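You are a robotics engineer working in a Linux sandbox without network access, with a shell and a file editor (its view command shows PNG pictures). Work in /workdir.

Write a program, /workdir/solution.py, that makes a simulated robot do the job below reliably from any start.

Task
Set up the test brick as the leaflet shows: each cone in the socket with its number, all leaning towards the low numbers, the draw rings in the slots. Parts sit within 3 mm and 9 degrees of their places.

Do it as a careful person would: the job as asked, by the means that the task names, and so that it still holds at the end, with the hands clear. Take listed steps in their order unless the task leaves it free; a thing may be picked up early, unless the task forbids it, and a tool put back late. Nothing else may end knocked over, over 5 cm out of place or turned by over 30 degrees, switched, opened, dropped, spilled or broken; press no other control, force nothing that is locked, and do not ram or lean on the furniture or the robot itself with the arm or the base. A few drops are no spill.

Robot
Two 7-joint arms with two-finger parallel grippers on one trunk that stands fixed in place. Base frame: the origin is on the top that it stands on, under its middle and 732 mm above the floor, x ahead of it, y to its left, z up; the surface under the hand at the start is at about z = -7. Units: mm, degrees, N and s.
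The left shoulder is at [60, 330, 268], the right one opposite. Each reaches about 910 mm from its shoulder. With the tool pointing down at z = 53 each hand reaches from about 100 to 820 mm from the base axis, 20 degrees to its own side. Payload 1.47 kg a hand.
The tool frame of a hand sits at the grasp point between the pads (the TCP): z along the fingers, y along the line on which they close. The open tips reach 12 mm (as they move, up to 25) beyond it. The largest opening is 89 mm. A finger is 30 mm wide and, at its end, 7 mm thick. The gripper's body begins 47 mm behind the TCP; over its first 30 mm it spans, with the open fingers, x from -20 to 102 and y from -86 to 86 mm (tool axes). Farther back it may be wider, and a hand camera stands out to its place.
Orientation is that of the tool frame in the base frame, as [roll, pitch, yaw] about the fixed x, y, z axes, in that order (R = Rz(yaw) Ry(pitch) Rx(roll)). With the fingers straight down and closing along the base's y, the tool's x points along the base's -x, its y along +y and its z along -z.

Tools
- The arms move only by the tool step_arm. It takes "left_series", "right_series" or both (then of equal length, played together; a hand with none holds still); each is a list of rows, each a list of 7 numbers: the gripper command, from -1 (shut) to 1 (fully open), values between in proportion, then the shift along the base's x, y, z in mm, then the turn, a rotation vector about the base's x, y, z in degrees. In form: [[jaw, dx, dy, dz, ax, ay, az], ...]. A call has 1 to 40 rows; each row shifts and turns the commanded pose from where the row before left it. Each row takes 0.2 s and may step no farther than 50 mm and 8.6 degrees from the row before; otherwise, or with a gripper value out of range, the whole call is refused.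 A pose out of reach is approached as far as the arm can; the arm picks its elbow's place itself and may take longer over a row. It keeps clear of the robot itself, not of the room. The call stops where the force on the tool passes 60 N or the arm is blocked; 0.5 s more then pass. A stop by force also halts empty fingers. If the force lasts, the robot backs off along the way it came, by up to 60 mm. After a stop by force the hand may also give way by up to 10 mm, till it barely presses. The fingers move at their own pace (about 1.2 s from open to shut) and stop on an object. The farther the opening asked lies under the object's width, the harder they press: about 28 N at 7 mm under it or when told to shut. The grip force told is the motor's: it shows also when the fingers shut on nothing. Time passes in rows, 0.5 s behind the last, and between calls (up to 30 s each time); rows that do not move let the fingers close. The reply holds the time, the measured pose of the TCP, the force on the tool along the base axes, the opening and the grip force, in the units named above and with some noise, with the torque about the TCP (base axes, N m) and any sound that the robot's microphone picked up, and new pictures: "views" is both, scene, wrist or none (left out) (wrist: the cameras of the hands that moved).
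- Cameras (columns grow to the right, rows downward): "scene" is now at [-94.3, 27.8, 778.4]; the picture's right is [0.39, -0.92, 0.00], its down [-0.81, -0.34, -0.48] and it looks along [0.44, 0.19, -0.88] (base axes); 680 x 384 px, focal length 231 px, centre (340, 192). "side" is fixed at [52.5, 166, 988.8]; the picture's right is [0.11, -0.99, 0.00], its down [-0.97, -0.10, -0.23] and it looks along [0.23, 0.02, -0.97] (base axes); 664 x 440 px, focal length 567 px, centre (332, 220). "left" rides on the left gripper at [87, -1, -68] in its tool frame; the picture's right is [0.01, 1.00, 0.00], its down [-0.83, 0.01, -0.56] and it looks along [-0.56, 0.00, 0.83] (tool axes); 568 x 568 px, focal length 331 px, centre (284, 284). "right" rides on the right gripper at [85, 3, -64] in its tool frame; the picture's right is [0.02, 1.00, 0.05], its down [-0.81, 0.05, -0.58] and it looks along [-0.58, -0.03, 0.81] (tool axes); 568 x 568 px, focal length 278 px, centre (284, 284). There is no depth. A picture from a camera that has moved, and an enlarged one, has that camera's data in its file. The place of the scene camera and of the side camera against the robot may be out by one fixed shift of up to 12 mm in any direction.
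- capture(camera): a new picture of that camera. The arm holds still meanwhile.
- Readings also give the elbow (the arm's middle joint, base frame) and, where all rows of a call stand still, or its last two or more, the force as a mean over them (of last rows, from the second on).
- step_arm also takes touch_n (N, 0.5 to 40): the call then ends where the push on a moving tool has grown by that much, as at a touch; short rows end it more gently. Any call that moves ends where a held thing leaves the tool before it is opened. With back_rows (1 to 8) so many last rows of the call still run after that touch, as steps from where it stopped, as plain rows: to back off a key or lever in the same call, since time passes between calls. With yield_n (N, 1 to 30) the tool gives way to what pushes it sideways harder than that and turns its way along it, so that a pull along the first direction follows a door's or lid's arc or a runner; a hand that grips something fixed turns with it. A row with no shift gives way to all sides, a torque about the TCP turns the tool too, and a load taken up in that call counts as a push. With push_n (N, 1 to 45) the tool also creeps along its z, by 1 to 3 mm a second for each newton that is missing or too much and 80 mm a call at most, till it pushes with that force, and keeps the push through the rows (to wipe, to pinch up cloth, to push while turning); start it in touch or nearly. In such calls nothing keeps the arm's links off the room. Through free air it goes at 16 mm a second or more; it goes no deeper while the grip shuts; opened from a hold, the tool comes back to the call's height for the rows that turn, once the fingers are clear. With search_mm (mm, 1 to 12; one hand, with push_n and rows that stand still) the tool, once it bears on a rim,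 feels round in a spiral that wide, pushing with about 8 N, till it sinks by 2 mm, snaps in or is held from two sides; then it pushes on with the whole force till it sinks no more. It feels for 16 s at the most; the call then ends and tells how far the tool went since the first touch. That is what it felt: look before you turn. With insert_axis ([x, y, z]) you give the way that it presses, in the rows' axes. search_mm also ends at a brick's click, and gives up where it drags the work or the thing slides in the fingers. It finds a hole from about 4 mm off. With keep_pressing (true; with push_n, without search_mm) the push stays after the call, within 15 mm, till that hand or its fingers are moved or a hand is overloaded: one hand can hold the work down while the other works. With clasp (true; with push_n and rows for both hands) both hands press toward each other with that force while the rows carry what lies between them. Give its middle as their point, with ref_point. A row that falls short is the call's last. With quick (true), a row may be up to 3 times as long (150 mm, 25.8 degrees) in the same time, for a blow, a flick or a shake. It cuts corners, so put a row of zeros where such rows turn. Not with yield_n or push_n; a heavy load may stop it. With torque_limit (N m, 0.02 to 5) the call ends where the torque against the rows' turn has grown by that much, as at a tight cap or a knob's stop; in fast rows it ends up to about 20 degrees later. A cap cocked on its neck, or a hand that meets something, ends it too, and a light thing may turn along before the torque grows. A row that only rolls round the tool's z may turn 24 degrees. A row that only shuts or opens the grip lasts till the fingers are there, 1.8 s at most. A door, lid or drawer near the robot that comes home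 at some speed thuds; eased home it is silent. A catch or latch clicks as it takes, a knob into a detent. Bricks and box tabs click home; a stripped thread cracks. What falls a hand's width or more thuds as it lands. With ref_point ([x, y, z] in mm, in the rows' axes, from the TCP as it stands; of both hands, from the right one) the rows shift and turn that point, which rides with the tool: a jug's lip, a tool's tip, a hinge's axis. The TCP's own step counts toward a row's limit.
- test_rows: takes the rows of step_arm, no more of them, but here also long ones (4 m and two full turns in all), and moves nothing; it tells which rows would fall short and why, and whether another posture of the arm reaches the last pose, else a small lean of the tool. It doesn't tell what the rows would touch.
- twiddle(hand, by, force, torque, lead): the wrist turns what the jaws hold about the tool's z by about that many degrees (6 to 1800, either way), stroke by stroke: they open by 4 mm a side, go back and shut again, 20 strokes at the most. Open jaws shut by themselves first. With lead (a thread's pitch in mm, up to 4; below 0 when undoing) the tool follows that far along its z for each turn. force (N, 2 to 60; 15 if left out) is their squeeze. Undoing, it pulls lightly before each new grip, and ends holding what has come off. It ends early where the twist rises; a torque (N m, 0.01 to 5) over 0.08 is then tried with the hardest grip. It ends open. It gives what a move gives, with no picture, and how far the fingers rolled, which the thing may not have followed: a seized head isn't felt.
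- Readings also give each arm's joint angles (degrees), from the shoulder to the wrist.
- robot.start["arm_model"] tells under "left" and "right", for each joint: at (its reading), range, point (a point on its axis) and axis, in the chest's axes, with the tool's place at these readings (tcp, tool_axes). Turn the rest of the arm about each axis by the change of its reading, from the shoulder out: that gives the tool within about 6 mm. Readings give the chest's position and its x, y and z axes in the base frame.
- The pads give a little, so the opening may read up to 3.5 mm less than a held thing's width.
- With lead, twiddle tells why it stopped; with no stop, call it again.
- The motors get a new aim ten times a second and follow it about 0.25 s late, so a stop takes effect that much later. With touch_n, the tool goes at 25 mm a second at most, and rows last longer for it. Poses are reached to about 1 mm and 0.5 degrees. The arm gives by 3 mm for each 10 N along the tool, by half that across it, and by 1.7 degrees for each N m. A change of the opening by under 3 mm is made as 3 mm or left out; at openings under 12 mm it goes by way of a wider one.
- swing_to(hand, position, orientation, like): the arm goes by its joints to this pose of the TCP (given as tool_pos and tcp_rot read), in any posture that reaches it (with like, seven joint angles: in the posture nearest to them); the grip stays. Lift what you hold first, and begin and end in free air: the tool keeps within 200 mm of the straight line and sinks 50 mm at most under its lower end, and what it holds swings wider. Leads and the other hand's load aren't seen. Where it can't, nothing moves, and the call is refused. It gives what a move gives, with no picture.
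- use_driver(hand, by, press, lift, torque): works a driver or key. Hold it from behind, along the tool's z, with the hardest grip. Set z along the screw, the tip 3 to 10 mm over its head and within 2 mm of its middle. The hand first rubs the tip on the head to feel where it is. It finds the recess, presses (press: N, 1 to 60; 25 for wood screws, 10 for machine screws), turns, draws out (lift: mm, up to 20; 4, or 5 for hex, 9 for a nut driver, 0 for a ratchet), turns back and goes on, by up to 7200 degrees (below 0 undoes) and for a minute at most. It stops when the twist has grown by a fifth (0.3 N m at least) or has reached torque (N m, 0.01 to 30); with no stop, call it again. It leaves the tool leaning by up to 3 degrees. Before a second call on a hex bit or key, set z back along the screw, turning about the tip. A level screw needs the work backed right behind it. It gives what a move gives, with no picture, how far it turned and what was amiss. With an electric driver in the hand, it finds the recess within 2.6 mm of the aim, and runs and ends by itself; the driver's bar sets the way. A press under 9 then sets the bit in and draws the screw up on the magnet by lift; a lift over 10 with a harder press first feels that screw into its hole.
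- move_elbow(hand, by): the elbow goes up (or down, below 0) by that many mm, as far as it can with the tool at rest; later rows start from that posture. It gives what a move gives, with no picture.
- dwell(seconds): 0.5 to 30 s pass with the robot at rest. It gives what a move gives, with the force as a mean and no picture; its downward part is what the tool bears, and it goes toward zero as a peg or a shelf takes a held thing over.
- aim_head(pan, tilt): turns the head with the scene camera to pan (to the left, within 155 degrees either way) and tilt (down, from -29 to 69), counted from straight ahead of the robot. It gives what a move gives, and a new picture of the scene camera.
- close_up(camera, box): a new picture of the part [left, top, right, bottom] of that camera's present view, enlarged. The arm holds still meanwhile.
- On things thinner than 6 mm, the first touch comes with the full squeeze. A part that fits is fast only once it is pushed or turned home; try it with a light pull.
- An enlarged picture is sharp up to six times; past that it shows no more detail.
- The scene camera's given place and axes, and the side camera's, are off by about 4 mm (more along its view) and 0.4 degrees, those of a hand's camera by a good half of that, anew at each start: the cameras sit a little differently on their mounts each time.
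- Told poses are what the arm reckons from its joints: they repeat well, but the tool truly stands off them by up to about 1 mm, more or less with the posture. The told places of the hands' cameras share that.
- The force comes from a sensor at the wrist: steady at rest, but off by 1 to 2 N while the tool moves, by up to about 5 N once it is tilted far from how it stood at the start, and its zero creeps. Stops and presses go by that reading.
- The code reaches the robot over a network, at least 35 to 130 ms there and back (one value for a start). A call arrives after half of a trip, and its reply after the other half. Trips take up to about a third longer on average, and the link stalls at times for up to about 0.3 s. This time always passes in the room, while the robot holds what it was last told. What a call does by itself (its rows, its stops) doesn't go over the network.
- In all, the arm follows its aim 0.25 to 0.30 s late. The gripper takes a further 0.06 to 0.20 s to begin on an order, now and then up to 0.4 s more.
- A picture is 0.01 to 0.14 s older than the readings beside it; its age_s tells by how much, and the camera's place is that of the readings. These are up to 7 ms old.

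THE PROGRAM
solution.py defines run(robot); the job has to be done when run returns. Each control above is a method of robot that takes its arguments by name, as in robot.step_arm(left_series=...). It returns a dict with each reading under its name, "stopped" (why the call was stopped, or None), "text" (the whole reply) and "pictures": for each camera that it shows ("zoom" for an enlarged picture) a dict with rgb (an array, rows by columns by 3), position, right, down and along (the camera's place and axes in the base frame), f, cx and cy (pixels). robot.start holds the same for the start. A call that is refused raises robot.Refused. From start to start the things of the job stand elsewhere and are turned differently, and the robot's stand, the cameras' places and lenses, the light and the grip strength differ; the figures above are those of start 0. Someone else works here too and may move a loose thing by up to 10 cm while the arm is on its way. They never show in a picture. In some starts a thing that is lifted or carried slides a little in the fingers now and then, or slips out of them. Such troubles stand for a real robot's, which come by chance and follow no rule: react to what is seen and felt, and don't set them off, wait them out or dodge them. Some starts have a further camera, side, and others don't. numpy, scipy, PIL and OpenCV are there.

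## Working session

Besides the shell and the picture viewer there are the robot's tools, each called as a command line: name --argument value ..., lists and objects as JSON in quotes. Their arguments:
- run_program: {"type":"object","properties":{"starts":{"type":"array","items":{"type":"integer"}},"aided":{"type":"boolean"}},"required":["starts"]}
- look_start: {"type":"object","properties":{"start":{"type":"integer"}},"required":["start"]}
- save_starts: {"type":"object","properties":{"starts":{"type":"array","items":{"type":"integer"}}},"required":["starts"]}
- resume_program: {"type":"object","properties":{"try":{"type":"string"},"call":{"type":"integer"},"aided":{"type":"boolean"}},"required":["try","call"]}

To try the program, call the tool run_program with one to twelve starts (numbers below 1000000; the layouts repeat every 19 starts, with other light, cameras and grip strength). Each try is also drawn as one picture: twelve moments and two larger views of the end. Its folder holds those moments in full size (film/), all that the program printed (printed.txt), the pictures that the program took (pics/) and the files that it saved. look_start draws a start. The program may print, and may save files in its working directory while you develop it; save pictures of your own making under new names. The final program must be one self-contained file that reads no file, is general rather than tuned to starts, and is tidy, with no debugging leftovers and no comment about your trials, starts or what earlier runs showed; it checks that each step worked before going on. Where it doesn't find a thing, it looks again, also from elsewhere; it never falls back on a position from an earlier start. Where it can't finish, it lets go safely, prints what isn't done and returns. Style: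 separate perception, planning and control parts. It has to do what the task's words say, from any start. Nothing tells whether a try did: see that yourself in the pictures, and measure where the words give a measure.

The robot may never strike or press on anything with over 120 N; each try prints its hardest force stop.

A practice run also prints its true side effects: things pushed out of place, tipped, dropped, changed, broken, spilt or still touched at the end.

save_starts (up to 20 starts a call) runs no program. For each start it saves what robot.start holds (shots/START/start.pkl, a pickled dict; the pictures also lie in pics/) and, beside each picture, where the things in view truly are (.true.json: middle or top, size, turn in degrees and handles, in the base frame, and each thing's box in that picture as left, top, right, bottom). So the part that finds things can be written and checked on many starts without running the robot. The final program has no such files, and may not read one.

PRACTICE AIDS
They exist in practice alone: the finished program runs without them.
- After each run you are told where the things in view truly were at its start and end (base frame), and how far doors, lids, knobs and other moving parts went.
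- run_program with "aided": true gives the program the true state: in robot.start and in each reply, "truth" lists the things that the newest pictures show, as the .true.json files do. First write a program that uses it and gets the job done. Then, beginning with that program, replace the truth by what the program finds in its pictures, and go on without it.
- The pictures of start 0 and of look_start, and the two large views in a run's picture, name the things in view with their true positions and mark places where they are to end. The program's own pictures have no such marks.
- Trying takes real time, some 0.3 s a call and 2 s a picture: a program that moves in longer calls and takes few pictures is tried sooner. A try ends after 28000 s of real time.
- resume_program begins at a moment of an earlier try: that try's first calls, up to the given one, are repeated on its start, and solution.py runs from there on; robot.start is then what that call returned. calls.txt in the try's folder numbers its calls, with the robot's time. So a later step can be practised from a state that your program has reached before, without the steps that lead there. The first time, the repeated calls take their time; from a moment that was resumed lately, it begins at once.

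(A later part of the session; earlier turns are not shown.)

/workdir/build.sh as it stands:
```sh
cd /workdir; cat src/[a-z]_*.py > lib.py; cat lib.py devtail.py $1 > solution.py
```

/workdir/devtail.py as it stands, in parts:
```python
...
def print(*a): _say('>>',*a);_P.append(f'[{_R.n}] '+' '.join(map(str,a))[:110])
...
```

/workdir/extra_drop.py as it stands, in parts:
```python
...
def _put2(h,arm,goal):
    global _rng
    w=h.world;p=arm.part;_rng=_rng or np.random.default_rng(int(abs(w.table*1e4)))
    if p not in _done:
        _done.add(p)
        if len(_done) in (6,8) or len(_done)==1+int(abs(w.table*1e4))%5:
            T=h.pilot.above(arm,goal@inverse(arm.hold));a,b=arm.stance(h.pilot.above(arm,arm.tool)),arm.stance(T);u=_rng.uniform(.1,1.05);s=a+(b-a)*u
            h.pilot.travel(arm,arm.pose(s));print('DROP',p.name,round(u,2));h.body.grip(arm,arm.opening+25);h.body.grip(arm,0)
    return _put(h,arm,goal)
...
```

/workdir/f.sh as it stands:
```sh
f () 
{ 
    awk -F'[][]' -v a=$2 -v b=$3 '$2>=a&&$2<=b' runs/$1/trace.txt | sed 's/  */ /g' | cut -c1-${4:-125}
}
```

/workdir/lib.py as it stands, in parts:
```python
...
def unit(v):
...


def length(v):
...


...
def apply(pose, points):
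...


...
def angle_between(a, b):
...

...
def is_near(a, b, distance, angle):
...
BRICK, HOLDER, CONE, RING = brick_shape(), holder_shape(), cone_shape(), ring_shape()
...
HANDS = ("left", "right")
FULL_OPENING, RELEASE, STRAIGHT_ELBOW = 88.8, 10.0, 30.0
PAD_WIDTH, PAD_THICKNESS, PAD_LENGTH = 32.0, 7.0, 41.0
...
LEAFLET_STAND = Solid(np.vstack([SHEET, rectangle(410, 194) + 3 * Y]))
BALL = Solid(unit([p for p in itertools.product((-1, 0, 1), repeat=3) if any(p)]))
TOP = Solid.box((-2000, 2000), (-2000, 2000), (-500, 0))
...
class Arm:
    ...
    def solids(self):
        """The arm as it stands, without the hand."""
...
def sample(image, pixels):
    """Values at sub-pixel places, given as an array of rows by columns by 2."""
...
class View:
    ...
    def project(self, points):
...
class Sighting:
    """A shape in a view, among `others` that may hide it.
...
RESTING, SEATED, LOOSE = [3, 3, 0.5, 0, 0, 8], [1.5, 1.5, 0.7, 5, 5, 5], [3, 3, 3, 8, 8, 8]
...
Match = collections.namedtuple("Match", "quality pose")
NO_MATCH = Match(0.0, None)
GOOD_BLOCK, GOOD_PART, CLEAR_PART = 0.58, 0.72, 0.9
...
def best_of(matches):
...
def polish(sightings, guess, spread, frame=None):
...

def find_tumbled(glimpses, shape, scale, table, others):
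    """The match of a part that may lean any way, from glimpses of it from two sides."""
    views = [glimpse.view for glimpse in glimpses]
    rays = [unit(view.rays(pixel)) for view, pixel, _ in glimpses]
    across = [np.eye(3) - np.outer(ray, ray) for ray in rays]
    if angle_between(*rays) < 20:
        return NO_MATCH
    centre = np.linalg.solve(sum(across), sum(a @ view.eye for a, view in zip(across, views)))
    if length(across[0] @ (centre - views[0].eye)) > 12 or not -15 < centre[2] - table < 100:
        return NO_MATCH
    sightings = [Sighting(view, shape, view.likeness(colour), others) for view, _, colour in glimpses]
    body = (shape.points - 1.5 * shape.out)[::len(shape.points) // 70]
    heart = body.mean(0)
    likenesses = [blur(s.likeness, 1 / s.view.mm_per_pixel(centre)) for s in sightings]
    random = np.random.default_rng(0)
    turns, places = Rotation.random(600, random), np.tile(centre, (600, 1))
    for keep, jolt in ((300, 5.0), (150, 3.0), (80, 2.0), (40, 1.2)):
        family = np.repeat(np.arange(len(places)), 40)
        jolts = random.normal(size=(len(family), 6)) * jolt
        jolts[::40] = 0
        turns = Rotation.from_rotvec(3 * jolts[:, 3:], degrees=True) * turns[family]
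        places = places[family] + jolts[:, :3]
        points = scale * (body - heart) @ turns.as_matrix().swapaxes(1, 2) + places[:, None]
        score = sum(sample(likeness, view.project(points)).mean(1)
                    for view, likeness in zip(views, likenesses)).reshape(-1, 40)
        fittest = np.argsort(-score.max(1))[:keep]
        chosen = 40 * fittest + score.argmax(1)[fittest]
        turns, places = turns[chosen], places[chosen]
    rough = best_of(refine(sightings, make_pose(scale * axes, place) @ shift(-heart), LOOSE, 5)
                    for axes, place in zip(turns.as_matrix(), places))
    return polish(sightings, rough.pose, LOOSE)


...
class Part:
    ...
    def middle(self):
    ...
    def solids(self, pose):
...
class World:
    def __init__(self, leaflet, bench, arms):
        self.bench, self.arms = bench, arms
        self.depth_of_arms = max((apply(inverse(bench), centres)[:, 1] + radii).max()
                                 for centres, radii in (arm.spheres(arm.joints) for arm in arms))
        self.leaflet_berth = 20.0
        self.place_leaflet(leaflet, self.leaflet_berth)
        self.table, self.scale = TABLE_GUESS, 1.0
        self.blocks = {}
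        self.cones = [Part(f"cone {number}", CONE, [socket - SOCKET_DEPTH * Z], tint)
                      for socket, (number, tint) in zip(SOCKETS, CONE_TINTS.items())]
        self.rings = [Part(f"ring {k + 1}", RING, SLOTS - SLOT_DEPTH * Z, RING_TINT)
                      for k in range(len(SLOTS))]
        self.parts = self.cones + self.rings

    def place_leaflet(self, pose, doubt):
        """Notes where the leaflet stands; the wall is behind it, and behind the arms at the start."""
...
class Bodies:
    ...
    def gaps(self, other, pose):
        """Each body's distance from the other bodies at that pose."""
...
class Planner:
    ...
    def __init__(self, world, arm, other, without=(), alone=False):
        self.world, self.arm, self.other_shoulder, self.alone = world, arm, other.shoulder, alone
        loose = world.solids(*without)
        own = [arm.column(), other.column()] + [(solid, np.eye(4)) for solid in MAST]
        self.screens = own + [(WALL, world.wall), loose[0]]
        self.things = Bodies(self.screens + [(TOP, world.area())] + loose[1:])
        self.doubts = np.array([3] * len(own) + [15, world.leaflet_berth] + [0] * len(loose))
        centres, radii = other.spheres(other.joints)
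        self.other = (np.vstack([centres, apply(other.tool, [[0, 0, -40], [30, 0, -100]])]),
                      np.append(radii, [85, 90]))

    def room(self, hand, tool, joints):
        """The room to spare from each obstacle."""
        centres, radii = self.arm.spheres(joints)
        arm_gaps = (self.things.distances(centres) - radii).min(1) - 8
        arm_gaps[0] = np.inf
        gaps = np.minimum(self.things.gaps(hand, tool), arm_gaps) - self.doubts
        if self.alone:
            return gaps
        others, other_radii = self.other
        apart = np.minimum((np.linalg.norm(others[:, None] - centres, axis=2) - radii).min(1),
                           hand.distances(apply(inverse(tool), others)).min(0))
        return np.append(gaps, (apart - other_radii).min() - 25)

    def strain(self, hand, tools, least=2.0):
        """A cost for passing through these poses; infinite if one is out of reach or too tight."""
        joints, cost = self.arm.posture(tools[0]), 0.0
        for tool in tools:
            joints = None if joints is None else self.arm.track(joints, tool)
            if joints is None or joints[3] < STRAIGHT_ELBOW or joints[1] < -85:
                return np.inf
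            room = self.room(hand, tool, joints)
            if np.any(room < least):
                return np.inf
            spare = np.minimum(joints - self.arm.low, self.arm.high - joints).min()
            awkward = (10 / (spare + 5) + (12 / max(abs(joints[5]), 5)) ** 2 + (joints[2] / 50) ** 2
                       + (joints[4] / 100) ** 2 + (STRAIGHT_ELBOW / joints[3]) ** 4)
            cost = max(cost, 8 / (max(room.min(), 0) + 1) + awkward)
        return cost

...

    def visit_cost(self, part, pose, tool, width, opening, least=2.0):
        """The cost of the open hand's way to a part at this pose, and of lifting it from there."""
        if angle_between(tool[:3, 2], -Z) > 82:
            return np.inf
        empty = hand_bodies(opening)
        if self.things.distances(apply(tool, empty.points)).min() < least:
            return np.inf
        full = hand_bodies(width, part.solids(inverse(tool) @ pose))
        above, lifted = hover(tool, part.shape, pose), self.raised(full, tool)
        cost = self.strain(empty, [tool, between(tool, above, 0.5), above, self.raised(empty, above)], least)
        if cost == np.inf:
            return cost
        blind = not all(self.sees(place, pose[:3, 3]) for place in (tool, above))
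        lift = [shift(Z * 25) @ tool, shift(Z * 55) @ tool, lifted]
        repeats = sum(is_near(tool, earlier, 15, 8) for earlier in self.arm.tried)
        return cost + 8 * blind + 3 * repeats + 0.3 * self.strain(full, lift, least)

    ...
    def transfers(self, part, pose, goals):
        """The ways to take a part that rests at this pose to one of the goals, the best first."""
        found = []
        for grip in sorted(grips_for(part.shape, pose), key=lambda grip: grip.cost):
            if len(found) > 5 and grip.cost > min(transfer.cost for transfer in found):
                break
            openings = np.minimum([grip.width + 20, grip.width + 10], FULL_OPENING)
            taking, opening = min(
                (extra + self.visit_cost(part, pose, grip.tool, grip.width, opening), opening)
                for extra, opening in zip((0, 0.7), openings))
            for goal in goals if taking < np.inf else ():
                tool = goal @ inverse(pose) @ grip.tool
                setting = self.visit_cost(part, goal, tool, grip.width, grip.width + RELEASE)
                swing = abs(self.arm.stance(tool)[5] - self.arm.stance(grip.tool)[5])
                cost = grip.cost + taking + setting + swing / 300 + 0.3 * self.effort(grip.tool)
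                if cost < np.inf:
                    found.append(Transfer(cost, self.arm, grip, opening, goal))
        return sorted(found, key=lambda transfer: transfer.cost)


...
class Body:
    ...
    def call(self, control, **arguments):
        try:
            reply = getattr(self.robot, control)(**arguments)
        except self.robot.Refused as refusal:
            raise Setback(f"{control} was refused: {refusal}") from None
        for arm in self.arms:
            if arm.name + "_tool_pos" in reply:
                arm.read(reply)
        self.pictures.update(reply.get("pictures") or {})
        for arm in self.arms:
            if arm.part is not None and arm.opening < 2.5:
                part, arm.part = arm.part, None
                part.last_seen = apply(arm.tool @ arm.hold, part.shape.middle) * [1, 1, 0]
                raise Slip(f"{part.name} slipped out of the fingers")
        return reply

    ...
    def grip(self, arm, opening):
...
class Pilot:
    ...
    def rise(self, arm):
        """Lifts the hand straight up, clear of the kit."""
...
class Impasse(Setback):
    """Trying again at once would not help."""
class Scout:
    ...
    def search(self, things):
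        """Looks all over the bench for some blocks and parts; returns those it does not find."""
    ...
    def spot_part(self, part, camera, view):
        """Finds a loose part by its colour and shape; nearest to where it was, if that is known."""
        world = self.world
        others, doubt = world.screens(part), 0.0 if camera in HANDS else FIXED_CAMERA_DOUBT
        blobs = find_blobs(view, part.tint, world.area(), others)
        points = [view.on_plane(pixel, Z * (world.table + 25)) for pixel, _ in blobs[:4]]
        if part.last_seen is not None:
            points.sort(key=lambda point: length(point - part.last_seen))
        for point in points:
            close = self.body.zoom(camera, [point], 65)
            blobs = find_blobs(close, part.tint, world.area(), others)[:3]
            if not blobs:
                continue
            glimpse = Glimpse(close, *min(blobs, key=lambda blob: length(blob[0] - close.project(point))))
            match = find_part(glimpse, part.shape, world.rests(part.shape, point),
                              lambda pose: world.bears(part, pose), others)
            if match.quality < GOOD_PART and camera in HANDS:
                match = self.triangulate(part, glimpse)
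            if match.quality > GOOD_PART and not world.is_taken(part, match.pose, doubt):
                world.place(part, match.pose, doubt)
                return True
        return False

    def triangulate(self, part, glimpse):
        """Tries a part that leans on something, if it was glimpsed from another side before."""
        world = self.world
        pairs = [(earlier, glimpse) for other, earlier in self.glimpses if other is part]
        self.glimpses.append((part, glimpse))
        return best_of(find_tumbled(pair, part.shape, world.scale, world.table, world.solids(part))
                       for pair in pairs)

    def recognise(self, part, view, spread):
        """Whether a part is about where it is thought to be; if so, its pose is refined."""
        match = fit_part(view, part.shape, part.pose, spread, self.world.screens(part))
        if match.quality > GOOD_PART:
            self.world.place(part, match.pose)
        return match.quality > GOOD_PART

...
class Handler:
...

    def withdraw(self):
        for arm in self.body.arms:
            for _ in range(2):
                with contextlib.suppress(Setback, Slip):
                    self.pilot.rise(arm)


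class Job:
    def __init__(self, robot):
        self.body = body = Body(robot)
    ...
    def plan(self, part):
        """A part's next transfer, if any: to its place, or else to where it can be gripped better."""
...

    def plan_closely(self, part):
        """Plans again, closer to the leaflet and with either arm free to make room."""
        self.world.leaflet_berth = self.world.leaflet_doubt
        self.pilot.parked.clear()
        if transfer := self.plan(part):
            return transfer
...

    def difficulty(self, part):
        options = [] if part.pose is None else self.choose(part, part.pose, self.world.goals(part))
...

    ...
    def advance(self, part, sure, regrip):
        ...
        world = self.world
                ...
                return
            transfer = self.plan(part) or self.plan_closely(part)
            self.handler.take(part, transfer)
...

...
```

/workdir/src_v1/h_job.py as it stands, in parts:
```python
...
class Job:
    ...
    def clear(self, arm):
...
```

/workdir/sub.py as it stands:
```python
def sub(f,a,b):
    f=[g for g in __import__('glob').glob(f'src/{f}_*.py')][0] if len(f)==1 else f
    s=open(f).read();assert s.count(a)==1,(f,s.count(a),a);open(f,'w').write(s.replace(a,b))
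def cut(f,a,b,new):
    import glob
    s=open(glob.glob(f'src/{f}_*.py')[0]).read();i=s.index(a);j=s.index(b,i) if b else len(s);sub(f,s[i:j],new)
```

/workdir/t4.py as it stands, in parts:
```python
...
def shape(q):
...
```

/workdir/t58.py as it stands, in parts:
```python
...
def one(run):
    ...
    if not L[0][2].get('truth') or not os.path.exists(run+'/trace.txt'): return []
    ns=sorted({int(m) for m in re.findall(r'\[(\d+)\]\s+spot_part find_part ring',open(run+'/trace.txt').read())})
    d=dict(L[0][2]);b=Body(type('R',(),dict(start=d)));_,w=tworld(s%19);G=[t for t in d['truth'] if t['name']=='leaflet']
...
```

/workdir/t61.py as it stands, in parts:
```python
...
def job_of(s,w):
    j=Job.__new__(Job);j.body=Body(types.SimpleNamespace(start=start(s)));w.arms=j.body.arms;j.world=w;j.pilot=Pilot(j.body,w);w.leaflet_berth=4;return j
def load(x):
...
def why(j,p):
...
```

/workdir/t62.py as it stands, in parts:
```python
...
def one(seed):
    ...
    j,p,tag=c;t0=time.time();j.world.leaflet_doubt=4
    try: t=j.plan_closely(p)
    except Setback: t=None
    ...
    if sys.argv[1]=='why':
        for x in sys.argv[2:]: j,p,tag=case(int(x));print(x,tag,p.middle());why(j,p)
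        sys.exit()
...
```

```bash
cd /workdir && export OMP_NUM_THREADS=1 && python3 t62.py why 14 31 93 47 78 110 114 19 67 181 0 56 68 228 4 116 192 | grep -v "^   [a-z]* \[(-999" | cut -c1-150
```

```text
14 r0 [58.57 48.29 18.7 ]
   left [(1, 'foot0', 15, 4.7), (0, 'foot0', 15, 1.6), (0, 'foot0', 15, 1.3)] [0, 0, 0]
   right [(0, 'foot0', 15, 1.6), (0, 'foot0', 15, 1.3), (-2, 'foot0', 42, 10.4)] [0, 0, 0]
31 r0b [ 345.51 -124.57   50.64]
   right [(6, 'part0', 43, 4.6), (6, 'part0', 43, 4.3), (6, 'part0', 43, 3.6)] [0, 0, 0]
   left [(6, 'part0', 43, 4.6), (6, 'part0', 43, 4.3), (6, 'part0', 43, 3.6)] [0, 0, 0]
93 r0b [ 524.07 -108.55   59.59]
   right [(7, 'part0', 44, 15.6), (6, 'part0', 44, 12.8), (6, 'part0', 44, 12.6)] [0, 0, 0]
   left [(6, 'part0', 44, 3.0), (6, 'part0', 44, 3.0), (5, 'part0', 44, 3.6)] [0, 0, 0]
47 r1 [84.88  5.17  1.04]
   left [(3, 'top0', 44, 8.7), (3, 'foot0', 44, 7.4), (1, 'top0', 44, 7.7)] [0, 0, 0]
   right [(3, 'top0', 44, 8.7), (3, 'foot0', 44, 7.4), (1, 'top0', 44, 7.7)] [0, 0, 0]
78 r1 [444.19  43.29   6.07]
   left [(-5, 'leaflet0', 56, 7.3), (-6, 'part0', 56, 7.6), (-6, 'brick0', 56, 6.0)] [0, 0, 0]
   right [(-5, 'leaflet0', 56, 7.3), (-6, 'part0', 56, 7.6), (-6, 'brick0', 56, 6.0)] [0, 0, 0]
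110 r1 [398.96 -70.65  -0.18]
   right [(1, 'part0', 54, 6.3), (1, 'brick0', 43, 6.3), (0, 'part0', 54, 6.6)] [0, 0, 0]
   left [(1, 'part0', 54, 6.3), (1, 'brick0', 43, 6.3), (0, 'part0', 54, 6.6)] [0, 0, 0]
114 r1 [355.89 250.79   0.96]
   left [(4, 'top0', 55, 6.6), (4, 'top0', 55, 6.3), (4, 'top0', 44, 6.3)] [0, 0, 0]
   right [(4, 'top0', 55, 6.6), (4, 'top0', 55, 6.3), (4, 'top0', 44, 6.3)] [0, 0, 0]
19 r2 [177.22 129.54  13.54]
   left [(-2, 'part0', 55, 6.3), (-8, 'brick0', 15, 3.0), (-8, 'brick0', 15, 2.7)] [0, 0, 0]
   right [(-2, 'part0', 55, 6.3), (-8, 'brick0', 15, 3.0), (-8, 'brick0', 15, 2.7)] [0, 0, 0]
67 r2 [ 368.04 -240.33   15.45]
   right [(1, 'brick0', 55, 6.3), (1, 'brick0', 15, 6.5), (1, 'brick0', 15, 0.0)] [0, 0, 0]
   left [(1, 'brick0', 15, 0.0), (1, 'brick0', 15, 0.0), (0, 'brick0', 15, 0.6)] [0, 0, 0]
181 r2 [ 456.64 -316.06   15.45]
   right [(7, 'leaflet0', 15, 1.3), (6, 'top0', 15, 2.7), (6, 'leaflet0', 15, 0.6)] [0, 0, 0]
   left [(7, 'leaflet0', 15, 1.3), (6, 'top0', 15, 2.7), (6, 'leaflet0', 15, 0.6)] [0, 0, 0]
0 c1 [370.27 302.8    0.73]
   left [(1, 'part0', 75, 9.0), (1, 'part0', 75, 9.0), (-6, 'top0', 12, 0.0)] [0, 0, 0]
   right [(1, 'part0', 75, 9.0), (1, 'part0', 75, 9.0), (-6, 'top0', 10, 4.0)] [0, 0, 0]
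56 c1 [316.15 284.4    2.04]
   left [(-6, 'top0', 12, 0.0), (-6, 'top0', 12, 0.0), (-6, 'top0', 12, 0.0)] [0, 0, 0]
   right [(-6, 'top0', 12, 0.0), (-6, 'top0', 12, 0.0), (-6, 'top0', 10, 4.0)] [0, 0, 0]
68 c1 [397.14 305.31  -1.68]
   left [(-5, 'holder0', 71, 9.0), (-5, 'holder0', 71, 9.0), (-6, 'top0', 11, 0.0)] [0, 0, 0]
   right [(-6, 'top0', 11, 0.0), (-6, 'top0', 11, 0.0), (-6, 'top0', 10, 4.0)] [0, 0, 0]
228 c2 [342.35 283.5   -5.07]
   left [(1, 'holder0', 75, 9.0), (0, 'part0', 75, 8.0), (-1, 'part0', 75, 9.0)] [0, 0, 0]
   right [(1, 'holder0', 75, 9.0), (0, 'part0', 75, 8.0), (-1, 'part0', 75, 9.0)] [0, 0, 0]
4 c3 [ 258.47 -148.35    0.87]
   right [(-4, 'brick0', 73, 9.0), (-5, 'holder0', 73, 8.0), (-5, 'holder0', 73, 8.0)] [0, 0, 0]
   left [(-4, 'brick0', 73, 9.0), (-5, 'holder0', 73, 8.0), (-5, 'holder0', 73, 8.0)] [0, 0, 0]
116 c3 [466.1  246.31  -0.04]
   left [(-4, 'part0', 76, 9.0), (-4, 'part0', 76, 9.0), (-4, 'part0', 76, 8.0)] [0, 0, 0]
   right [(-4, 'part0', 76, 9.0), (-4, 'part0', 76, 9.0), (-4, 'part0', 76, 8.0)] [0, 0, 0]
192 c3 [458.04 194.77  -0.04]
   left [(-5, 'brick0', 76, 8.0), (-5, 'brick0', 76, 8.0), (-6, 'top0', 12, 0.0)] [0, 0, 0]
   right [(-5, 'brick0', 76, 8.0), (-5, 'brick0', 76, 8.0), (-6, 'top0', 12, 0.0)] [0, 0, 0]
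```

```bash
cd /workdir && export OMP_NUM_THREADS=1 && cat > e.py <<'E'
from sub import *
sub('e','''        self.leaflet_berth = 20.0
        self.place_leaflet(leaflet, self.leaflet_berth)
''','''        self.place_leaflet(leaflet, LEAFLET_BERTH)
        self.cramped = False  # Whether the hands may come as close to things as is safe at all.
''')
sub('b','''BALL = Solid''','''LEAFLET_BERTH = 20.0
BALL = Solid''')
sub('f','''        self.doubts = np.array([3] * len(own) + [15, world.leaflet_berth] + [0] * len(loose))
''','''        self.least, berth = (0.2, world.leaflet_doubt) if world.cramped else (2.0, LEAFLET_BERTH)
        self.doubts = np.array([3] * len(own) + [15, berth] + [0] * len(loose))
''')
sub('f','''        if self.alone:
            return gaps
''','''        if self.alone:
            return np.append(gaps, np.inf)
''')
sub('f','''        """The room to spare from each obstacle."""''','''        """The room to spare from each obstacle; the last one is the other arm."""''')
sub('f','def strain(self, hand, tools, least=2.0):','def strain(self, hand, tools, least):')
sub('f','def visit_cost(self, part, pose, tool, width, opening, least=2.0):','def visit_cost(self, part, pose, tool, width, opening, least):')
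sub('f','''        repeats = sum(is_near(tool, earlier, 15, 8) for earlier in self.arm.tried)
        return cost + 8 * blind + 3 * repeats + 0.3 * self.strain(full, lift, least)''','''        at_rest = np.append(self.things.gaps(full, tool) - self.doubts - 1, least)
        repeats = sum(is_near(tool, earlier, 15, 8) for earlier in self.arm.tried)
        return cost + 8 * blind + 3 * repeats + 0.3 * self.strain(full, lift, at_rest.clip(None, least))''')
sub('f','grip.width, opening), opening)','grip.width, opening, self.least), opening)')
sub('f','grip.width + RELEASE)','grip.width + RELEASE, self.least)')
cut('h','''    def plan_closely(self, part):''','''    def difficulty''','''    def plan_somehow(self, part):
        """If need be, plans with less clearance and with either arm free to make room."""
        for self.world.cramped in (False, True):
            if transfer := self.plan(part):
                return transfer
            self.pilot.parked.clear()
        raise Impasse(f"there is no way to take {part.name}")

''')
sub('h','self.plan(part) or self.plan_closely(part)','self.plan_somehow(part)')
sub('h','''        for self.world.cramped in (False, True):
''','''        for cramped in (False, True):
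            self.world.cramped = cramped
''')
sub('t62.py','plan_closely','plan_somehow');sub('t61.py','w.leaflet_berth=4','w.leaflet_doubt=4;w.cramped=True')
sub('t62.py',"print(x,tag,p.middle());why(j,p)","t=j.plan(p);print(x,tag,p.middle(),t and t.cost);t or why(j,p)")
E
python3 e.py; sh build.sh; python3 t62.py why 14 31 93 47 78 110 114 19 67 181 0 228 | grep -v "^   [a-z]* \[(-999" | cut -c1-150; python3 t61.py | grep -v "^  "
```

```text
14 r0 [58.57 48.29 18.7 ] None
   left [(1, 'foot0', 15, 4.7), (0, 'foot0', 15, 1.6), (0, 'foot0', 15, 1.3)] [0, 0, 0]
   right [(0, 'foot0', 15, 1.6), (0, 'foot0', 15, 1.3), (-2, 'foot0', 42, 10.4)] [0, 0, 0]
31 r0b [ 345.51 -124.57   50.64] 12.866468226309134
93 r0b [ 524.07 -108.55   59.59] 7.560958724085549
47 r1 [84.88  5.17  1.04] None
   left [(3, 'top0', 44, 8.7), (3, 'foot0', 44, 7.4), (1, 'top0', 44, 7.7)] [0, 0, 0]
   right [(3, 'top0', 44, 8.7), (3, 'foot0', 44, 7.4), (1, 'top0', 44, 7.7)] [0, 0, 0]
78 r1 [444.19  43.29   6.07] None
   left [(-5, 'leaflet0', 56, 7.3), (-6, 'part0', 56, 7.6), (-6, 'brick0', 56, 6.0)] [0, 0, 0]
   right [(-5, 'leaflet0', 56, 7.3), (-6, 'part0', 56, 7.6), (-6, 'brick0', 56, 6.0)] [0, 0, 0]
110 r1 [398.96 -70.65  -0.18] 32.32459419622217
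114 r1 [355.89 250.79   0.96] 28.28518532078244
19 r2 [177.22 129.54  13.54] None
   left [(-2, 'part0', 55, 6.3), (-8, 'brick0', 15, 3.0), (-8, 'brick0', 15, 2.7)] [0, 0, 0]
   right [(-2, 'part0', 55, 6.3), (-8, 'brick0', 15, 3.0), (-8, 'brick0', 15, 2.7)] [0, 0, 0]
67 r2 [ 368.04 -240.33   15.45] 10.24730762283896
181 r2 [ 456.64 -316.06   15.45] 7.725821565037648
0 c1 [370.27 302.8    0.73] 32.163629516944745
228 c2 [342.35 283.5   -5.07] 34.08350538600773
026_162:61 [146.43 -52.19  -4.13] [-0.49  0.86 -0.13] None
026_162:214 [ 206.4  -222.11   17.09] [-0.   -0.75  0.66] (np.float64(15.065680279191318), array([ 255.2 , -204.  ,   16.54]))
026_162:271 [ 370.12 -245.61    1.65] [ 0. -1.  0.] (np.float64(19.719687774174695), array([198.13,  16.27,  19.82]))
026_165:141 [497.08 -76.7    6.08] [1.01 0.   0.07] None
026_165:280 [929.57  32.07  19.07] [-0.99  0.    0.22] None
```

```bash
cd /workdir && grep -h -E "find_part|find_tumbled" runs/026*/trace.txt | grep -v " t0$" | sed 's/  */ /g;s/spot_part find_part//;s/\[[^]]*\] yaw [^ ]*//' | cut -c1-90 | pr -2 -t -w170; . ./f.sh; f 026_start160 175 200 140 | grep -v -E "blobs|block"; f 026_start164 296 303 140; f 026_start163 515 520 140
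```

```text
[136]  cone 0.72  tilt 0.0 ERR [ 23.7 -12.3 27.6] 62.9 t86			     [186]  cone 0.47  tilt 97.3 ERR [-281.2 518. -6.9] -145.0 t86
[140]  cone 0.95  tilt 86.0 ERR [-0.5 -0.4 -0. ] -0.5 t86			     [187]  cone 0.61  tilt 97.3 ERR [357. 384.7 -6.7] -63.6 t86
[288]  ring 0.91  tilt 90.0 ERR [-0.7 0.1 -0.1] -0.4 t91			     [191]  cone 0.92  tilt 86.0 ERR [-0.8 0.1 -1. ] -0.0 t86
[175]  cone 1.00  tilt 0.0 ERR [17.4 -8.2 18.6] -178.9 t86			     [258]  ring 0.81  tilt 77.3 ERR [ 1.2 -0.9 -0.4] 0.6 t78
[205]  cone 0.91  tilt 86.0 ERR [ 0.4 -0.6 0.1] -0.5 t86			     [341]  ring 0.72  tilt 90.0 ERR [ 0.7 0.1 -1.2] -0.2 t91
[292]  ring 0.88  tilt 90.0 ERR [ 0.7 0.2 -0.1] 0.6 t91				     [433]  cone 0.92  tilt 97.3 ERR [ 0.8 0.4 -0.5] 0.3 t97
[418]  ring 0.85  tilt 77.3 ERR [ 0.2 -0.2 0.7] 0.0 t78				     [185]  cone 0.51  tilt 86.0 ERR [-503.4 -208.7 -16.9] -151.7 t86
[61]  cone 0.89	 tilt 97.3 ERR [-12.6 -4.2 -19.1] -1.6 t97			     [189]  cone 0.65  tilt 86.0 ERR [ 3.5 -0.5 0.7] 36.1 t86
[209]  ring 0.35  tilt 77.3 ERR [-1.2 3.1 -3.6] 69.9 t49			     [195]  cone 0.66  tilt 97.3 ERR [-3.2 -0.4 -5. ] -36.0 t86
[214]  ring 0.40  tilt 0.0 ERR [ 6.6 -3.5 3.4] -16.9 t49			     [280]  ring 0.90  tilt 90.0 ERR [-0.1 0.4 0.8] 0.8 t91
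[271]  ring 0.87  tilt 90.0 ERR [ 0.1 0.4 -1.4] -0.9 t91			     [400]  ring 0.84  tilt 90.0 ERR [ 0.4 -0.1 1.2] -0.4 t91
[283]  ring 0.90  tilt 90.0 ERR [-0.3 0. -1.1] -0.8 t91				     [141]  cone 0.95  tilt 86.0 ERR [0.1 0.3 0.1] -0.5 t86
[368]  ring 0.87  tilt 90.0 ERR [-0. -0.3 -1. ] -0.7 t91			     [198]  ring 0.90  tilt 90.0 ERR [0.1 0.5 0.4] -0.1 t91
[381]  ring 0.92  tilt 90.0 ERR [-0.2 -0.2 -1.1] -0.6 t91			     [280]  ring 0.92  tilt 77.3 ERR [0.6 0.1 0.1] -0.5 t78
[184]  cone 0.42  tilt 86.0 ERR [-285.1 508.5 -1.4] -81.1 t86			     [290]  cone 0.97  tilt 86.0 ERR [ 0.9 0. -0.3] -0.6 t86
[185]  cone 0.62  tilt 97.3 ERR [357.1 384.8 -6.7] -63.6 t86			     [296]  ring 0.94  tilt 77.3 ERR [ 0. 0.6 -0.5] -0.2 t78
[175] spot_part find_part cone 1.00 [ 347.4 -194.2 47.6] yaw 160.1 tilt 0.0 ERR [17.4 -8.2 18.6] -178.9 t86
[175] SEAT cone 12 False [ 12. 164.7]
[175] CHOOSE cone 12 right 3.87 0.00 10.88 [ 25.2 324.8 70.1 -1.9 7.1 -75.1] [ 25.5 323.2 70. -0.1 -7.3 89.3]
[176] grip 30.88 30.80 [-0.4 0.3 0.7]
[179] recognise fit_part cone 0.41 [ 346.8 -195.6 47.6] yaw 159.5 tilt 0.0 ERR [16.8 -9.6 18.6] -179.5 t86
[179] >> cone 12 is not where it was
[185] recognise fit_part cone 0.75 [ 340.8 -196.6 46.5] yaw 160.9 tilt 13.2 ERR [ 10.8 -10.6 17.5] -178.1 t86
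[185] SEAT cone 12 False [ 18.6 163.1]
[185] CHOOSE cone 12 right 4.37 0.00 10.88 [ 25. 312.8 69.9 1.6 -5.5 -73.4] [ 25.7 322.8 69.7 -2.5 -7.3 88.9]
[186] grip 30.88 30.80 [0. 0.7 0.6]
[189] recognise fit_part cone 0.39 [ 337. -201.2 46. ] yaw 159.7 tilt 16.2 ERR [ 7. -15.2 17. ] -179.3 t86
[189] >> cone 12 is not where it was
[194] recognise fit_part cone 0.85 [ 338.5 -195.9 45.4] yaw 161.7 tilt 17.5 ERR [ 8.5 -9.9 16.4] -177.3 t86
[194] SEAT cone 12 False [ 20.8 162. ]
[194] CHOOSE cone 12 right 4.98 0.00 10.88 [ 25.2 310.1 69.1 2.6 -8. 107.8] [ 26.1 323.1 69.3 -7.9 -7.1 -91.9]
[195] grip 30.88 30.80 [-0.1 0.4 0.5]
[198] recognise fit_part cone 0.26 [ 335.3 -197.4 45.3] yaw 162.9 tilt 18.0 ERR [ 5.3 -11.4 16.3] -176.1 t86
[198] >> cone 12 is not where it was
[298] track_block fit_block holder 0.89 [216.2 52.2 2.3] yaw -49.6 tilt 0.0 ERR [-0.8 0.2 1.3] -0.6 t0
[299] see_hold fit_part ring 0.95 [202.9 38.8 151.2] yaw -49.9 tilt 90.4 ERR [0.9 0.8 0.2] 0.1 t91
[299] hold [-0.4 0.8 0.1 -0. -0.4 0.3] 42.80
[302] align fit_block holder 0.39 [216.7 52.8 2. ] yaw -49.4 tilt 0.0 ERR [-0.3 0.8 1. ] -0.4 t0
[302] >> the place for ring 1 is not where it was
[515] track_block fit_block holder 0.97 [346.5 431.8 -1.1] yaw -69.0 tilt 0.0 ERR [-0.5 0.8 -1.1] 0.0 t0
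[516] see_hold fit_part cone 0.96 [340.7 383.8 177.4] yaw 171.4 tilt 2.4 ERR [-0.3 -0.2 1.4] -0.6 t3
[516] hold [-0.3 0.3 -1. 0.6 -2.3 0.5] 8.70
[519] align fit_block holder 0.56 [346.4 431.6 -1.3] yaw -69.1 tilt 0.0 ERR [-0.6 0.6 -1.3] -0.1 t0
[519] >> the place for cone 12 is not where it was
```

```bash
cd /workdir && export OMP_NUM_THREADS=1 && cat > e.py <<'E'
from sub import *
sub('d','''def find_tumbled(glimpses, shape, scale, table, others):
    """The match of a part that may lean any way, from glimpses of it from two sides."""
    views = [glimpse.view for glimpse in glimpses]
    rays = [unit(view.rays(pixel)) for view, pixel, _ in glimpses]
    across = [np.eye(3) - np.outer(ray, ray) for ray in rays]
    if angle_between(*rays) < 20:
        return NO_MATCH
    centre = np.linalg.solve(sum(across), sum(a @ view.eye for a, view in zip(across, views)))
    if length(across[0] @ (centre - views[0].eye)) > 12 or not -15 < centre[2] - table < 100:
        return NO_MATCH
    sightings = [Sighting(view, shape, view.likeness(colour), others) for view, _, colour in glimpses]
    body''','''def crossing(glimpses):
    """The point at which the lines of sight of two glimpses meet from different sides, or None."""
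    eyes = [view.eye for view, _, _ in glimpses]
    rays = [unit(view.rays(pixel)) for view, pixel, _ in glimpses]
    if angle_between(*rays) < 20:
        return None
    across = [np.eye(3) - np.outer(ray, ray) for ray in rays]
    point = np.linalg.solve(sum(across), sum(a @ eye for a, eye in zip(across, eyes)))
    return point if length(across[0] @ (point - eyes[0])) < 12 else None


def find_tumbled(sightings, shape, scale, centre):
    """The match of a part that may lean any way about this centre; by a random search."""
    body''')
sub('d','''        score = sum(sample(likeness, view.project(points)).mean(1)
                    for view, likeness in zip(views, likenesses)).reshape(-1, 40)''','''        score = sum(sample(likeness, s.view.project(points)).mean(1)
                    for s, likeness in zip(sightings, likenesses)).reshape(-1, 40)''')
sub('h','''            if match.quality < GOOD_PART and camera in HANDS:
                match = self.triangulate(part, glimpse)
''','''            if camera in HANDS and (part.shape is CONE or match.quality < GOOD_PART):
                match = self.triangulate(part, glimpse, match)
''')
cut('h','''    def triangulate(self''','''    def recognise''','''    def triangulate(self, part, glimpse, match):
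        """One view does not tell how a cone or a leaning ring lies; this adds an earlier one."""
        world, matches = self.world, []
        for other, earlier, earlier_match in self.glimpses:
            centre = crossing([earlier, glimpse]) if other is part else None
            if centre is None or not -15 < centre[2] - world.table < 100:
                continue
            sightings = [Sighting(view, part.shape, view.likeness(colour), world.solids(part))
                         for view, _, colour in (earlier, glimpse)]
            matches += [polish(sightings, pose, RESTING)
                        for quality, pose in (earlier_match, match) if quality > 0.5]
            if best_of(matches).quality < CLEAR_PART:
                quality, pose = find_tumbled(sightings, part.shape, world.scale, centre)
                matches.append(Match(quality - 0.05, pose))
        self.glimpses.append((part, glimpse, match))
        if match.quality > GOOD_PART:
            part.last_seen = apply(match.pose, part.shape.middle)
        return best_of(matches)

''')
sub('h','''    def withdraw(self):
        for arm in self.body.arms:
            for _ in range(2):
                with contextlib.suppress(Setback, Slip):
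                    self.pilot.rise(arm)
''','''    def withdraw(self):
        """Lifts the hands clear of the kit, and opens fingers that are shut on nothing."""
        for arm in self.body.arms:
            for _ in range(2):
                with contextlib.suppress(Setback, Slip):
                    self.pilot.rise(arm)
                    if arm.opening < SHUT:
                        self.body.grip(arm, 45)
''')
sub('g','arm.opening < 2.5','arm.opening < SHUT')
sub('b','FULL_OPENING, RELEASE, STRAIGHT_ELBOW = 88.8, 10.0, 30.0','FULL_OPENING, SHUT, RELEASE, STRAIGHT_ELBOW = 88.8, 2.5, 10.0, 30.0')
sub('extra_drop.py',"if len(_done) in (6,8) or len(_done)==1+int(abs(w.table*1e4))%5:","if len(_done) in (7,) or len(_done) in(1+int(abs(w.table*1e4))%5,1+int(abs(w.table*1e4)+2)%5):")
E
python3 e.py; sh build.sh extra_drop.py;  . ./f.sh; f 026_start164 400 460 140 | grep -v -E "blobs|fit_|settle"; f 026_start163 171 192 110 | grep -v -E "fit_|settle"
```

```text
[400] spot_part find_part ring 0.84 [ 470.4 -226.1 1.2] yaw -78.4 tilt 90.0 ERR [ 0.4 -0.1 1.2] -0.4 t91
[400] CHOOSE ring 2 right 25.16 9.48 42.86 [ 14.1 439.7 22. 2.5 55.9 177.5] [ 21.8 263. 57.7 -8.2 -33. 166. ]
[401] grip 62.86 63.20 [-0.2 0.4 0.2]
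[413] grip 0.00 42.80 [-0.2 0.2 0.2]
[415] ! right hand would fall short: row 31 (row 31: the arm would meet the robot's body; short by 23.0 mm and 0.0 degrees; another posture 
[416] ! right hand would fall short: row 31 (row 31: the arm would meet the robot's body; short by 24.0 mm and 0.0 degrees; another posture 
[419] ! right hand would fall short: row 24 (row 24: the arm would meet the robot's body; short by 23.0 mm and 0.0 degrees; another posture 
[420] ! right hand would fall short: row 25 (row 25: the arm would meet the robot's body; short by 28.0 mm and 0.0 degrees; another posture 
[421] ! right hand would fall short: row 26 (row 26: the arm would meet the robot's body; short by 20.0 mm and 0.0 degrees; another posture 
[421] >> the right arm has no clear way
[423] ! right hand would fall short: row 22 (row 22: the arm would meet the robot's body; short by 23.0 mm and 0.0 degrees; another posture 
[424] ! right hand would fall short: row 23 (row 23: the arm would meet the robot's body; short by 19.0 mm and 0.0 degrees; another posture 
[425] ! right hand would fall short: row 24 (row 24: the arm would meet the robot's body; short by 20.0 mm and 0.0 degrees; another posture 
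[428] ! right hand would fall short: row 22 (row 22: the arm would meet the robot's body; short by 23.0 mm and 0.0 degrees; another posture 
[429] ! right hand would fall short: row 23 (row 23: the arm would meet the robot's body; short by 19.0 mm and 0.0 degrees; another posture 
[430] ! right hand would fall short: row 24 (row 24: the arm would meet the robot's body; short by 20.0 mm and 0.0 degrees; another posture 
[430] >> the right arm has no clear way
[431] ! right hand would fall short: row 22 (row 22: the arm would meet the robot's body; short by 23.0 mm and 0.0 degrees; another posture 
[432] ! right hand would fall short: row 23 (row 23: the arm would meet the robot's body; short by 19.0 mm and 0.0 degrees; another posture 
[433] ! right hand would fall short: row 24 (row 24: the arm would meet the robot's body; short by 20.0 mm and 0.0 degrees; another posture 
[436] ! right hand would fall short: row 22 (row 22: the arm would meet the robot's body; short by 23.0 mm and 0.0 degrees; another posture 
[437] ! right hand would fall short: row 23 (row 23: the arm would meet the robot's body; short by 19.0 mm and 0.0 degrees; another posture 
[438] ! right hand would fall short: row 24 (row 24: the arm would meet the robot's body; short by 20.0 mm and 0.0 degrees; another posture 
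[438] >> the right arm has no clear way
[444] hold [ 1.1 2. -0.9 -3.8 1.6 2.6] 42.80
[447] see_hold find_held ring 0.83 [201.3 37.8 54.7] yaw 160.8 tilt 1.3 ERR [-0.7 -0.2 -0.3] 0.8 t0
[447] hold [-0.6 0.6 0.3 -0.2 0.5 -0.1] 42.80
[449] TOUCH True [-0.2 0.3 7.1 0.2 0. -0.2] [-0.1 -0.2 0.5] 
[450] grip 54.30 54.80 [-0.1 0. -0.2]
[453] CHOOSE ring 2 right 3.13 0.00 14.78 [ 69.2 396.6 60.8 -0. 0.2 90.6] [ 20.8 283.2 64. 0. -0. 77. ]
[454] grip 34.78 34.80 [-0.5 0.1 0. ]
[171] ! heard: thud
[171] grip 35.90 35.60 [-0.1 0.1 -0.1]
[172] >> cone 12 slipped out of the fingers
[175] blobs [[69, 488], [528, 551], [274, 518], [346, 438], [266, 188]]
[176] blobs []
[177] blobs []
[178] blobs [[255, 249]]
[178] spot_part find_part cone 0.61 [-58.4 492.7 -7.7] yaw -16.0 tilt 97.3 ERR [-407.4 241.7 -54.7] 79.0 t0
[179] blobs [[300, 434]]
[179] spot_part find_part cone 0.54 [ -24.1 -284.1 -2.4] yaw -9.1 tilt 86.0 ERR [-364.1 -417.1 -49.4] 84.9 t0
[183] blobs [[444, 495], [88, 500], [102, 493], [450, 507], [248, 287], [561, 269]]
[184] blobs [[528, 322], [289, 277]]
[184] spot_part find_part cone 0.42 [167.9 875.5 -2.4] yaw 145.9 tilt 86.0 ERR [-285.1 508.5 -1.4] -81.1 t86
[185] blobs [[282, 280]]
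[185] spot_part find_part cone 0.62 [810.1 751.8 -7.7] yaw 163.4 tilt 97.3 ERR [357.1 384.8 -6.7] -63.6 t86
[186] blobs [[253, 206], [494, 183], [488, 253]]
[186] spot_part find_part cone 0.47 [171.8 885. -7.9] yaw 82.0 tilt 97.3 ERR [-281.2 518. -6.9] -145.0 t86
[187] blobs [[361, 229]]
[187] spot_part find_part cone 0.61 [810. 751.7 -7.7] yaw 163.4 tilt 97.3 ERR [357. 384.7 -6.7] -63.6 t86
[190] blobs [[335, 278], [223, 388], [564, 385]]
[191] blobs [[278, 281]]
[191] spot_part find_part cone 0.92 [452.2 367.1 -2. ] yaw -133.0 tilt 86.0 ERR [-0.8 0.1 -1. ] -0.0 t86
[191] CHOOSE cone 12 left 23.08 9.00 71.70 [ 6.4 388.2 9.1 0. -0. 130.6] [-53.3 322.7 39.1 0. -0. -40.7]
[192] grip 88.80 88.80 [-0.3 0. 0.1]
```

run_program --starts '[167,168,169,170]' --aided true

```text
start 167: the program ran to its end; ended at 858 s after 699 calls; force stops 0; side effects: none; picture: runs/027_start167/film.png
truly, at the start (base frame, mm): firing cone middle [118.0, -5.0, 37.0], turned -99.0 degrees; firing cone middle [203.0, -92.0, 37.0], turned -110.0 degrees; firing cone middle [181.0, -30.0, 37.0], turned -138.0 degrees; firing cone middle [123.0, -62.0, 37.0], turned 85.0 degrees; firing cone middle [246.0, -54.0, 37.0], turned -134.0 degrees; draw ring middle [307.0, -306.0, 20.0], turned 77.0 degrees; draw ring middle [466.0, -85.0, 20.0], turned -38.0 degrees; draw ring middle [688.0, -264.0, 20.0], turned -176.0 degrees; leaflet middle [637.0, 12.0, 116.0], turned -23.0 degrees; test brick middle [414.0, -185.0, 8.0], turned -36.0 degrees; cone holder middle [175.0, -52.0, 1.0], turned -21.0 degrees
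truly, at the end (base frame, mm): firing cone middle [362.0, -115.0, 50.0], turned -36.0 degrees; firing cone middle [394.0, -139.0, 50.0], turned -36.0 degrees; firing cone middle [440.0, -198.0, 25.0], turned 31.0 degrees; firing cone middle [460.0, -188.0, 50.0], turned -36.0 degrees; firing cone middle [494.0, -212.0, 50.0], turned -36.0 degrees; draw ring middle [451.0, -251.0, 41.0], turned 144.0 degrees; draw ring middle [340.0, -171.0, 41.0], turned -36.0 degrees; draw ring middle [396.0, -211.0, 41.0], turned 144.0 degrees
[86] DROP cone 9 0.67
[88] cone 9 slipped out of the fingers
[97] there is no way to take cone 9
[171] DROP cone 12 0.88
[173] cone 12 slipped out of the fingers
[273] cone 12 cannot be found
[319] DROP ring 2 0.53
[321] ring 2 slipped out of the fingers
[424] there is no way to take cone 9
[434] cone 10 is not where it was
[446] there is no way to take cone 10
[685] there is no way to take cone 10
[695] there is no way to take cone 10
[699] Not done: cone 10.
cpu 180

start 168: the program ran to its end; ended at 1066 s after 742 calls; force stops 0; side effects: none; picture: runs/027_start168/film.png
truly, at the start (base frame, mm): firing cone middle [575.0, 191.0, 37.0], turned -33.0 degrees; firing cone middle [517.0, 143.0, 37.0], turned 28.0 degrees; firing cone middle [628.0, 229.0, 37.0], turned 152.0 degrees; firing cone middle [508.0, 201.0, 37.0], turned -55.0 degrees; firing cone middle [573.0, 253.0, 37.0], turned -170.0 degrees; draw ring middle [107.0, 101.0, 20.0], turned -141.0 degrees; draw ring middle [282.0, -49.0, 20.0], turned 47.0 degrees; draw ring middle [155.0, -5.0, 20.0], turned -3.0 degrees; leaflet middle [502.0, -105.0, 120.0], turned -133.0 degrees; cone holder middle [558.0, 207.0, 2.0], turned -141.0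 degrees; test brick middle [274.0, 135.0, 9.0], turned -133.0 degrees
truly, at the end (base frame, mm): firing cone middle [348.0, 175.0, 50.0], turned -133.0 degrees; firing cone middle [321.0, 146.0, 50.0], turned -132.0 degrees; firing cone middle [299.0, 127.0, 26.0], turned 127.0 degrees; firing cone middle [499.0, 194.0, 13.0], turned -68.0 degrees; firing cone middle [239.0, 58.0, 50.0], turned -133.0 degrees; draw ring middle [297.0, 202.0, 41.0], turned -133.0 degrees; draw ring middle [206.0, 104.0, 41.0], turned 47.0 degrees; draw ring middle [251.0, 153.0, 41.0], turned 47.0 degrees
[127] DROP cone 10 0.14
[129] cone 10 slipped out of the fingers
[157] the fingers did not close on cone 10
[239] cone 10 does not stand as it was put
[302] cone 10 does not stand as it was put
[326] cone 10 has shifted in the fingers, or its place was moved
[350] cone 11 is not where it was
[366] there is no way to take cone 11
[413] DROP ring 3 0.28
[415] ring 3 slipped out of the fingers
[426] the right arm has no clear way
[440] the right arm has no clear way
[454] the right arm has no clear way
[468] the right arm has no clear way
[482] the right arm has no clear way
[496] the right arm has no clear way
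[510] the right arm has no clear way
[562] DROP ring 2 0.93
[564] ring 2 slipped out of the fingers
(28)
[740] Not done: cone 10, cone 11.
cpu 235

start 169: the program ran to its end; ended at 741 s after 527 calls; force stops 0; side effects: cone was dropped, not set down; picture: runs/027_start169/film.png
truly, at the start (base frame, mm): firing cone middle [72.0, -105.0, 45.0], turned -12.0 degrees; firing cone middle [116.0, -143.0, 45.0], turned 82.0 degrees; firing cone middle [203.0, -48.0, 45.0], turned 80.0 degrees; firing cone middle [136.0, -76.0, 45.0], turned -5.0 degrees; firing cone middle [194.0, -109.0, 45.0], turned -113.0 degrees; draw ring middle [589.0, -305.0, 28.0], turned 55.0 degrees; draw ring middle [536.0, -225.0, 28.0], turned 159.0 degrees; draw ring middle [611.0, -164.0, 28.0], turned -149.0 degrees; leaflet middle [575.0, 148.0, 131.0], turned -30.0 degrees; test brick middle [429.0, -46.0, 16.0], turned -15.0 degrees
truly, at the end (base frame, mm): firing cone middle [355.0, 2.0, 59.0], turned -14.0 degrees; firing cone middle [396.0, -9.0, 59.0], turned -14.0 degrees; firing cone middle [437.0, -19.0, 59.0], turned -16.0 degrees; firing cone middle [449.0, -29.0, 40.0], turned 4.0 degrees; firing cone middle [519.0, -41.0, 59.0], turned -15.0 degrees; draw ring middle [356.0, -58.0, 50.0], turned 165.0 degrees; draw ring middle [491.0, -94.0, 50.0], turned 165.0 degrees; draw ring middle [424.0, -76.0, 50.0], turned 165.0 degrees
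[64] DROP cone 8 0.38
[66] cone 8 slipped out of the fingers
[122] cone 8 is not where it was
[134] stopped in row 10 (right hand): the force on the tool changed by as much as was asked; the commanded pose now 
[231] DROP cone 11 1.02
[233] cone 11 slipped out of the fingers
[242] there is no way to take cone 11
[318] DROP ring 3 0.59
[320] ring 3 slipped out of the fingers
[373] a block was moved
[381] a block was moved
[389] a block was moved
[397] a block was moved
[404] a block was moved
[412] a block was moved
[457] cone 11 is not where it was
[465] there is no way to take cone 11
[470] the right arm has no clear way
[482] the left arm has no clear way
[523] there is no way to take cone 11
[527] Not done: cone 11.
cpu 126

start 170: the program ran to its end; ended at 654 s after 463 calls; force stops 0; side effects: none; picture: runs/027_start170/film.png
truly, at the start (base frame, mm): firing cone middle [322.0, 403.0, 41.0], turned -96.0 degrees; firing cone middle [345.0, 344.0, 41.0], turned 16.0 degrees; firing cone middle [446.0, 452.0, 41.0], turned 144.0 degrees; firing cone middle [388.0, 467.0, 41.0], turned 33.0 degrees; firing cone middle [392.0, 401.0, 41.0], turned -15.0 degrees; draw ring middle [86.0, -175.0, 22.0], turned 82.0 degrees; draw ring middle [179.0, -14.0, 22.0], turned 158.0 degrees; draw ring middle [129.0, 186.0, 22.0], turned -114.0 degrees; leaflet middle [541.0, -12.0, 135.0], turned -134.0 degrees; test brick middle [333.0, 155.0, 10.0], turned -137.0 degrees; cone holder middle [373.0, 417.0, 3.0], turned -134.0 degrees
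truly, at the end (base frame, mm): firing cone middle [418.0, 196.0, 55.0], turned -138.0 degrees; firing cone middle [386.0, 166.0, 55.0], turned -138.0 degrees; firing cone middle [353.0, 137.0, 55.0], turned -137.0 degrees; firing cone middle [321.0, 108.0, 55.0], turned -138.0 degrees; firing cone middle [290.0, 79.0, 55.0], turned -138.0 degrees; draw ring middle [258.0, 133.0, 45.0], turned 42.0 degrees; draw ring middle [311.0, 182.0, 45.0], turned -138.0 degrees; draw ring middle [365.0, 230.0, 45.0], turned 42.0 degrees; leaflet middle [541.0, -12.0, 135.0], turned -134.0 degrees
[56] DROP cone 8 0.71
[58] cone 8 slipped out of the fingers
[171] DROP cone 10 0.33
[173] cone 10 slipped out of the fingers
[354] DROP ring 2 0.52
[356] ring 2 slipped out of the fingers
[463] All cones and rings sit in the brick.
cpu 90
```

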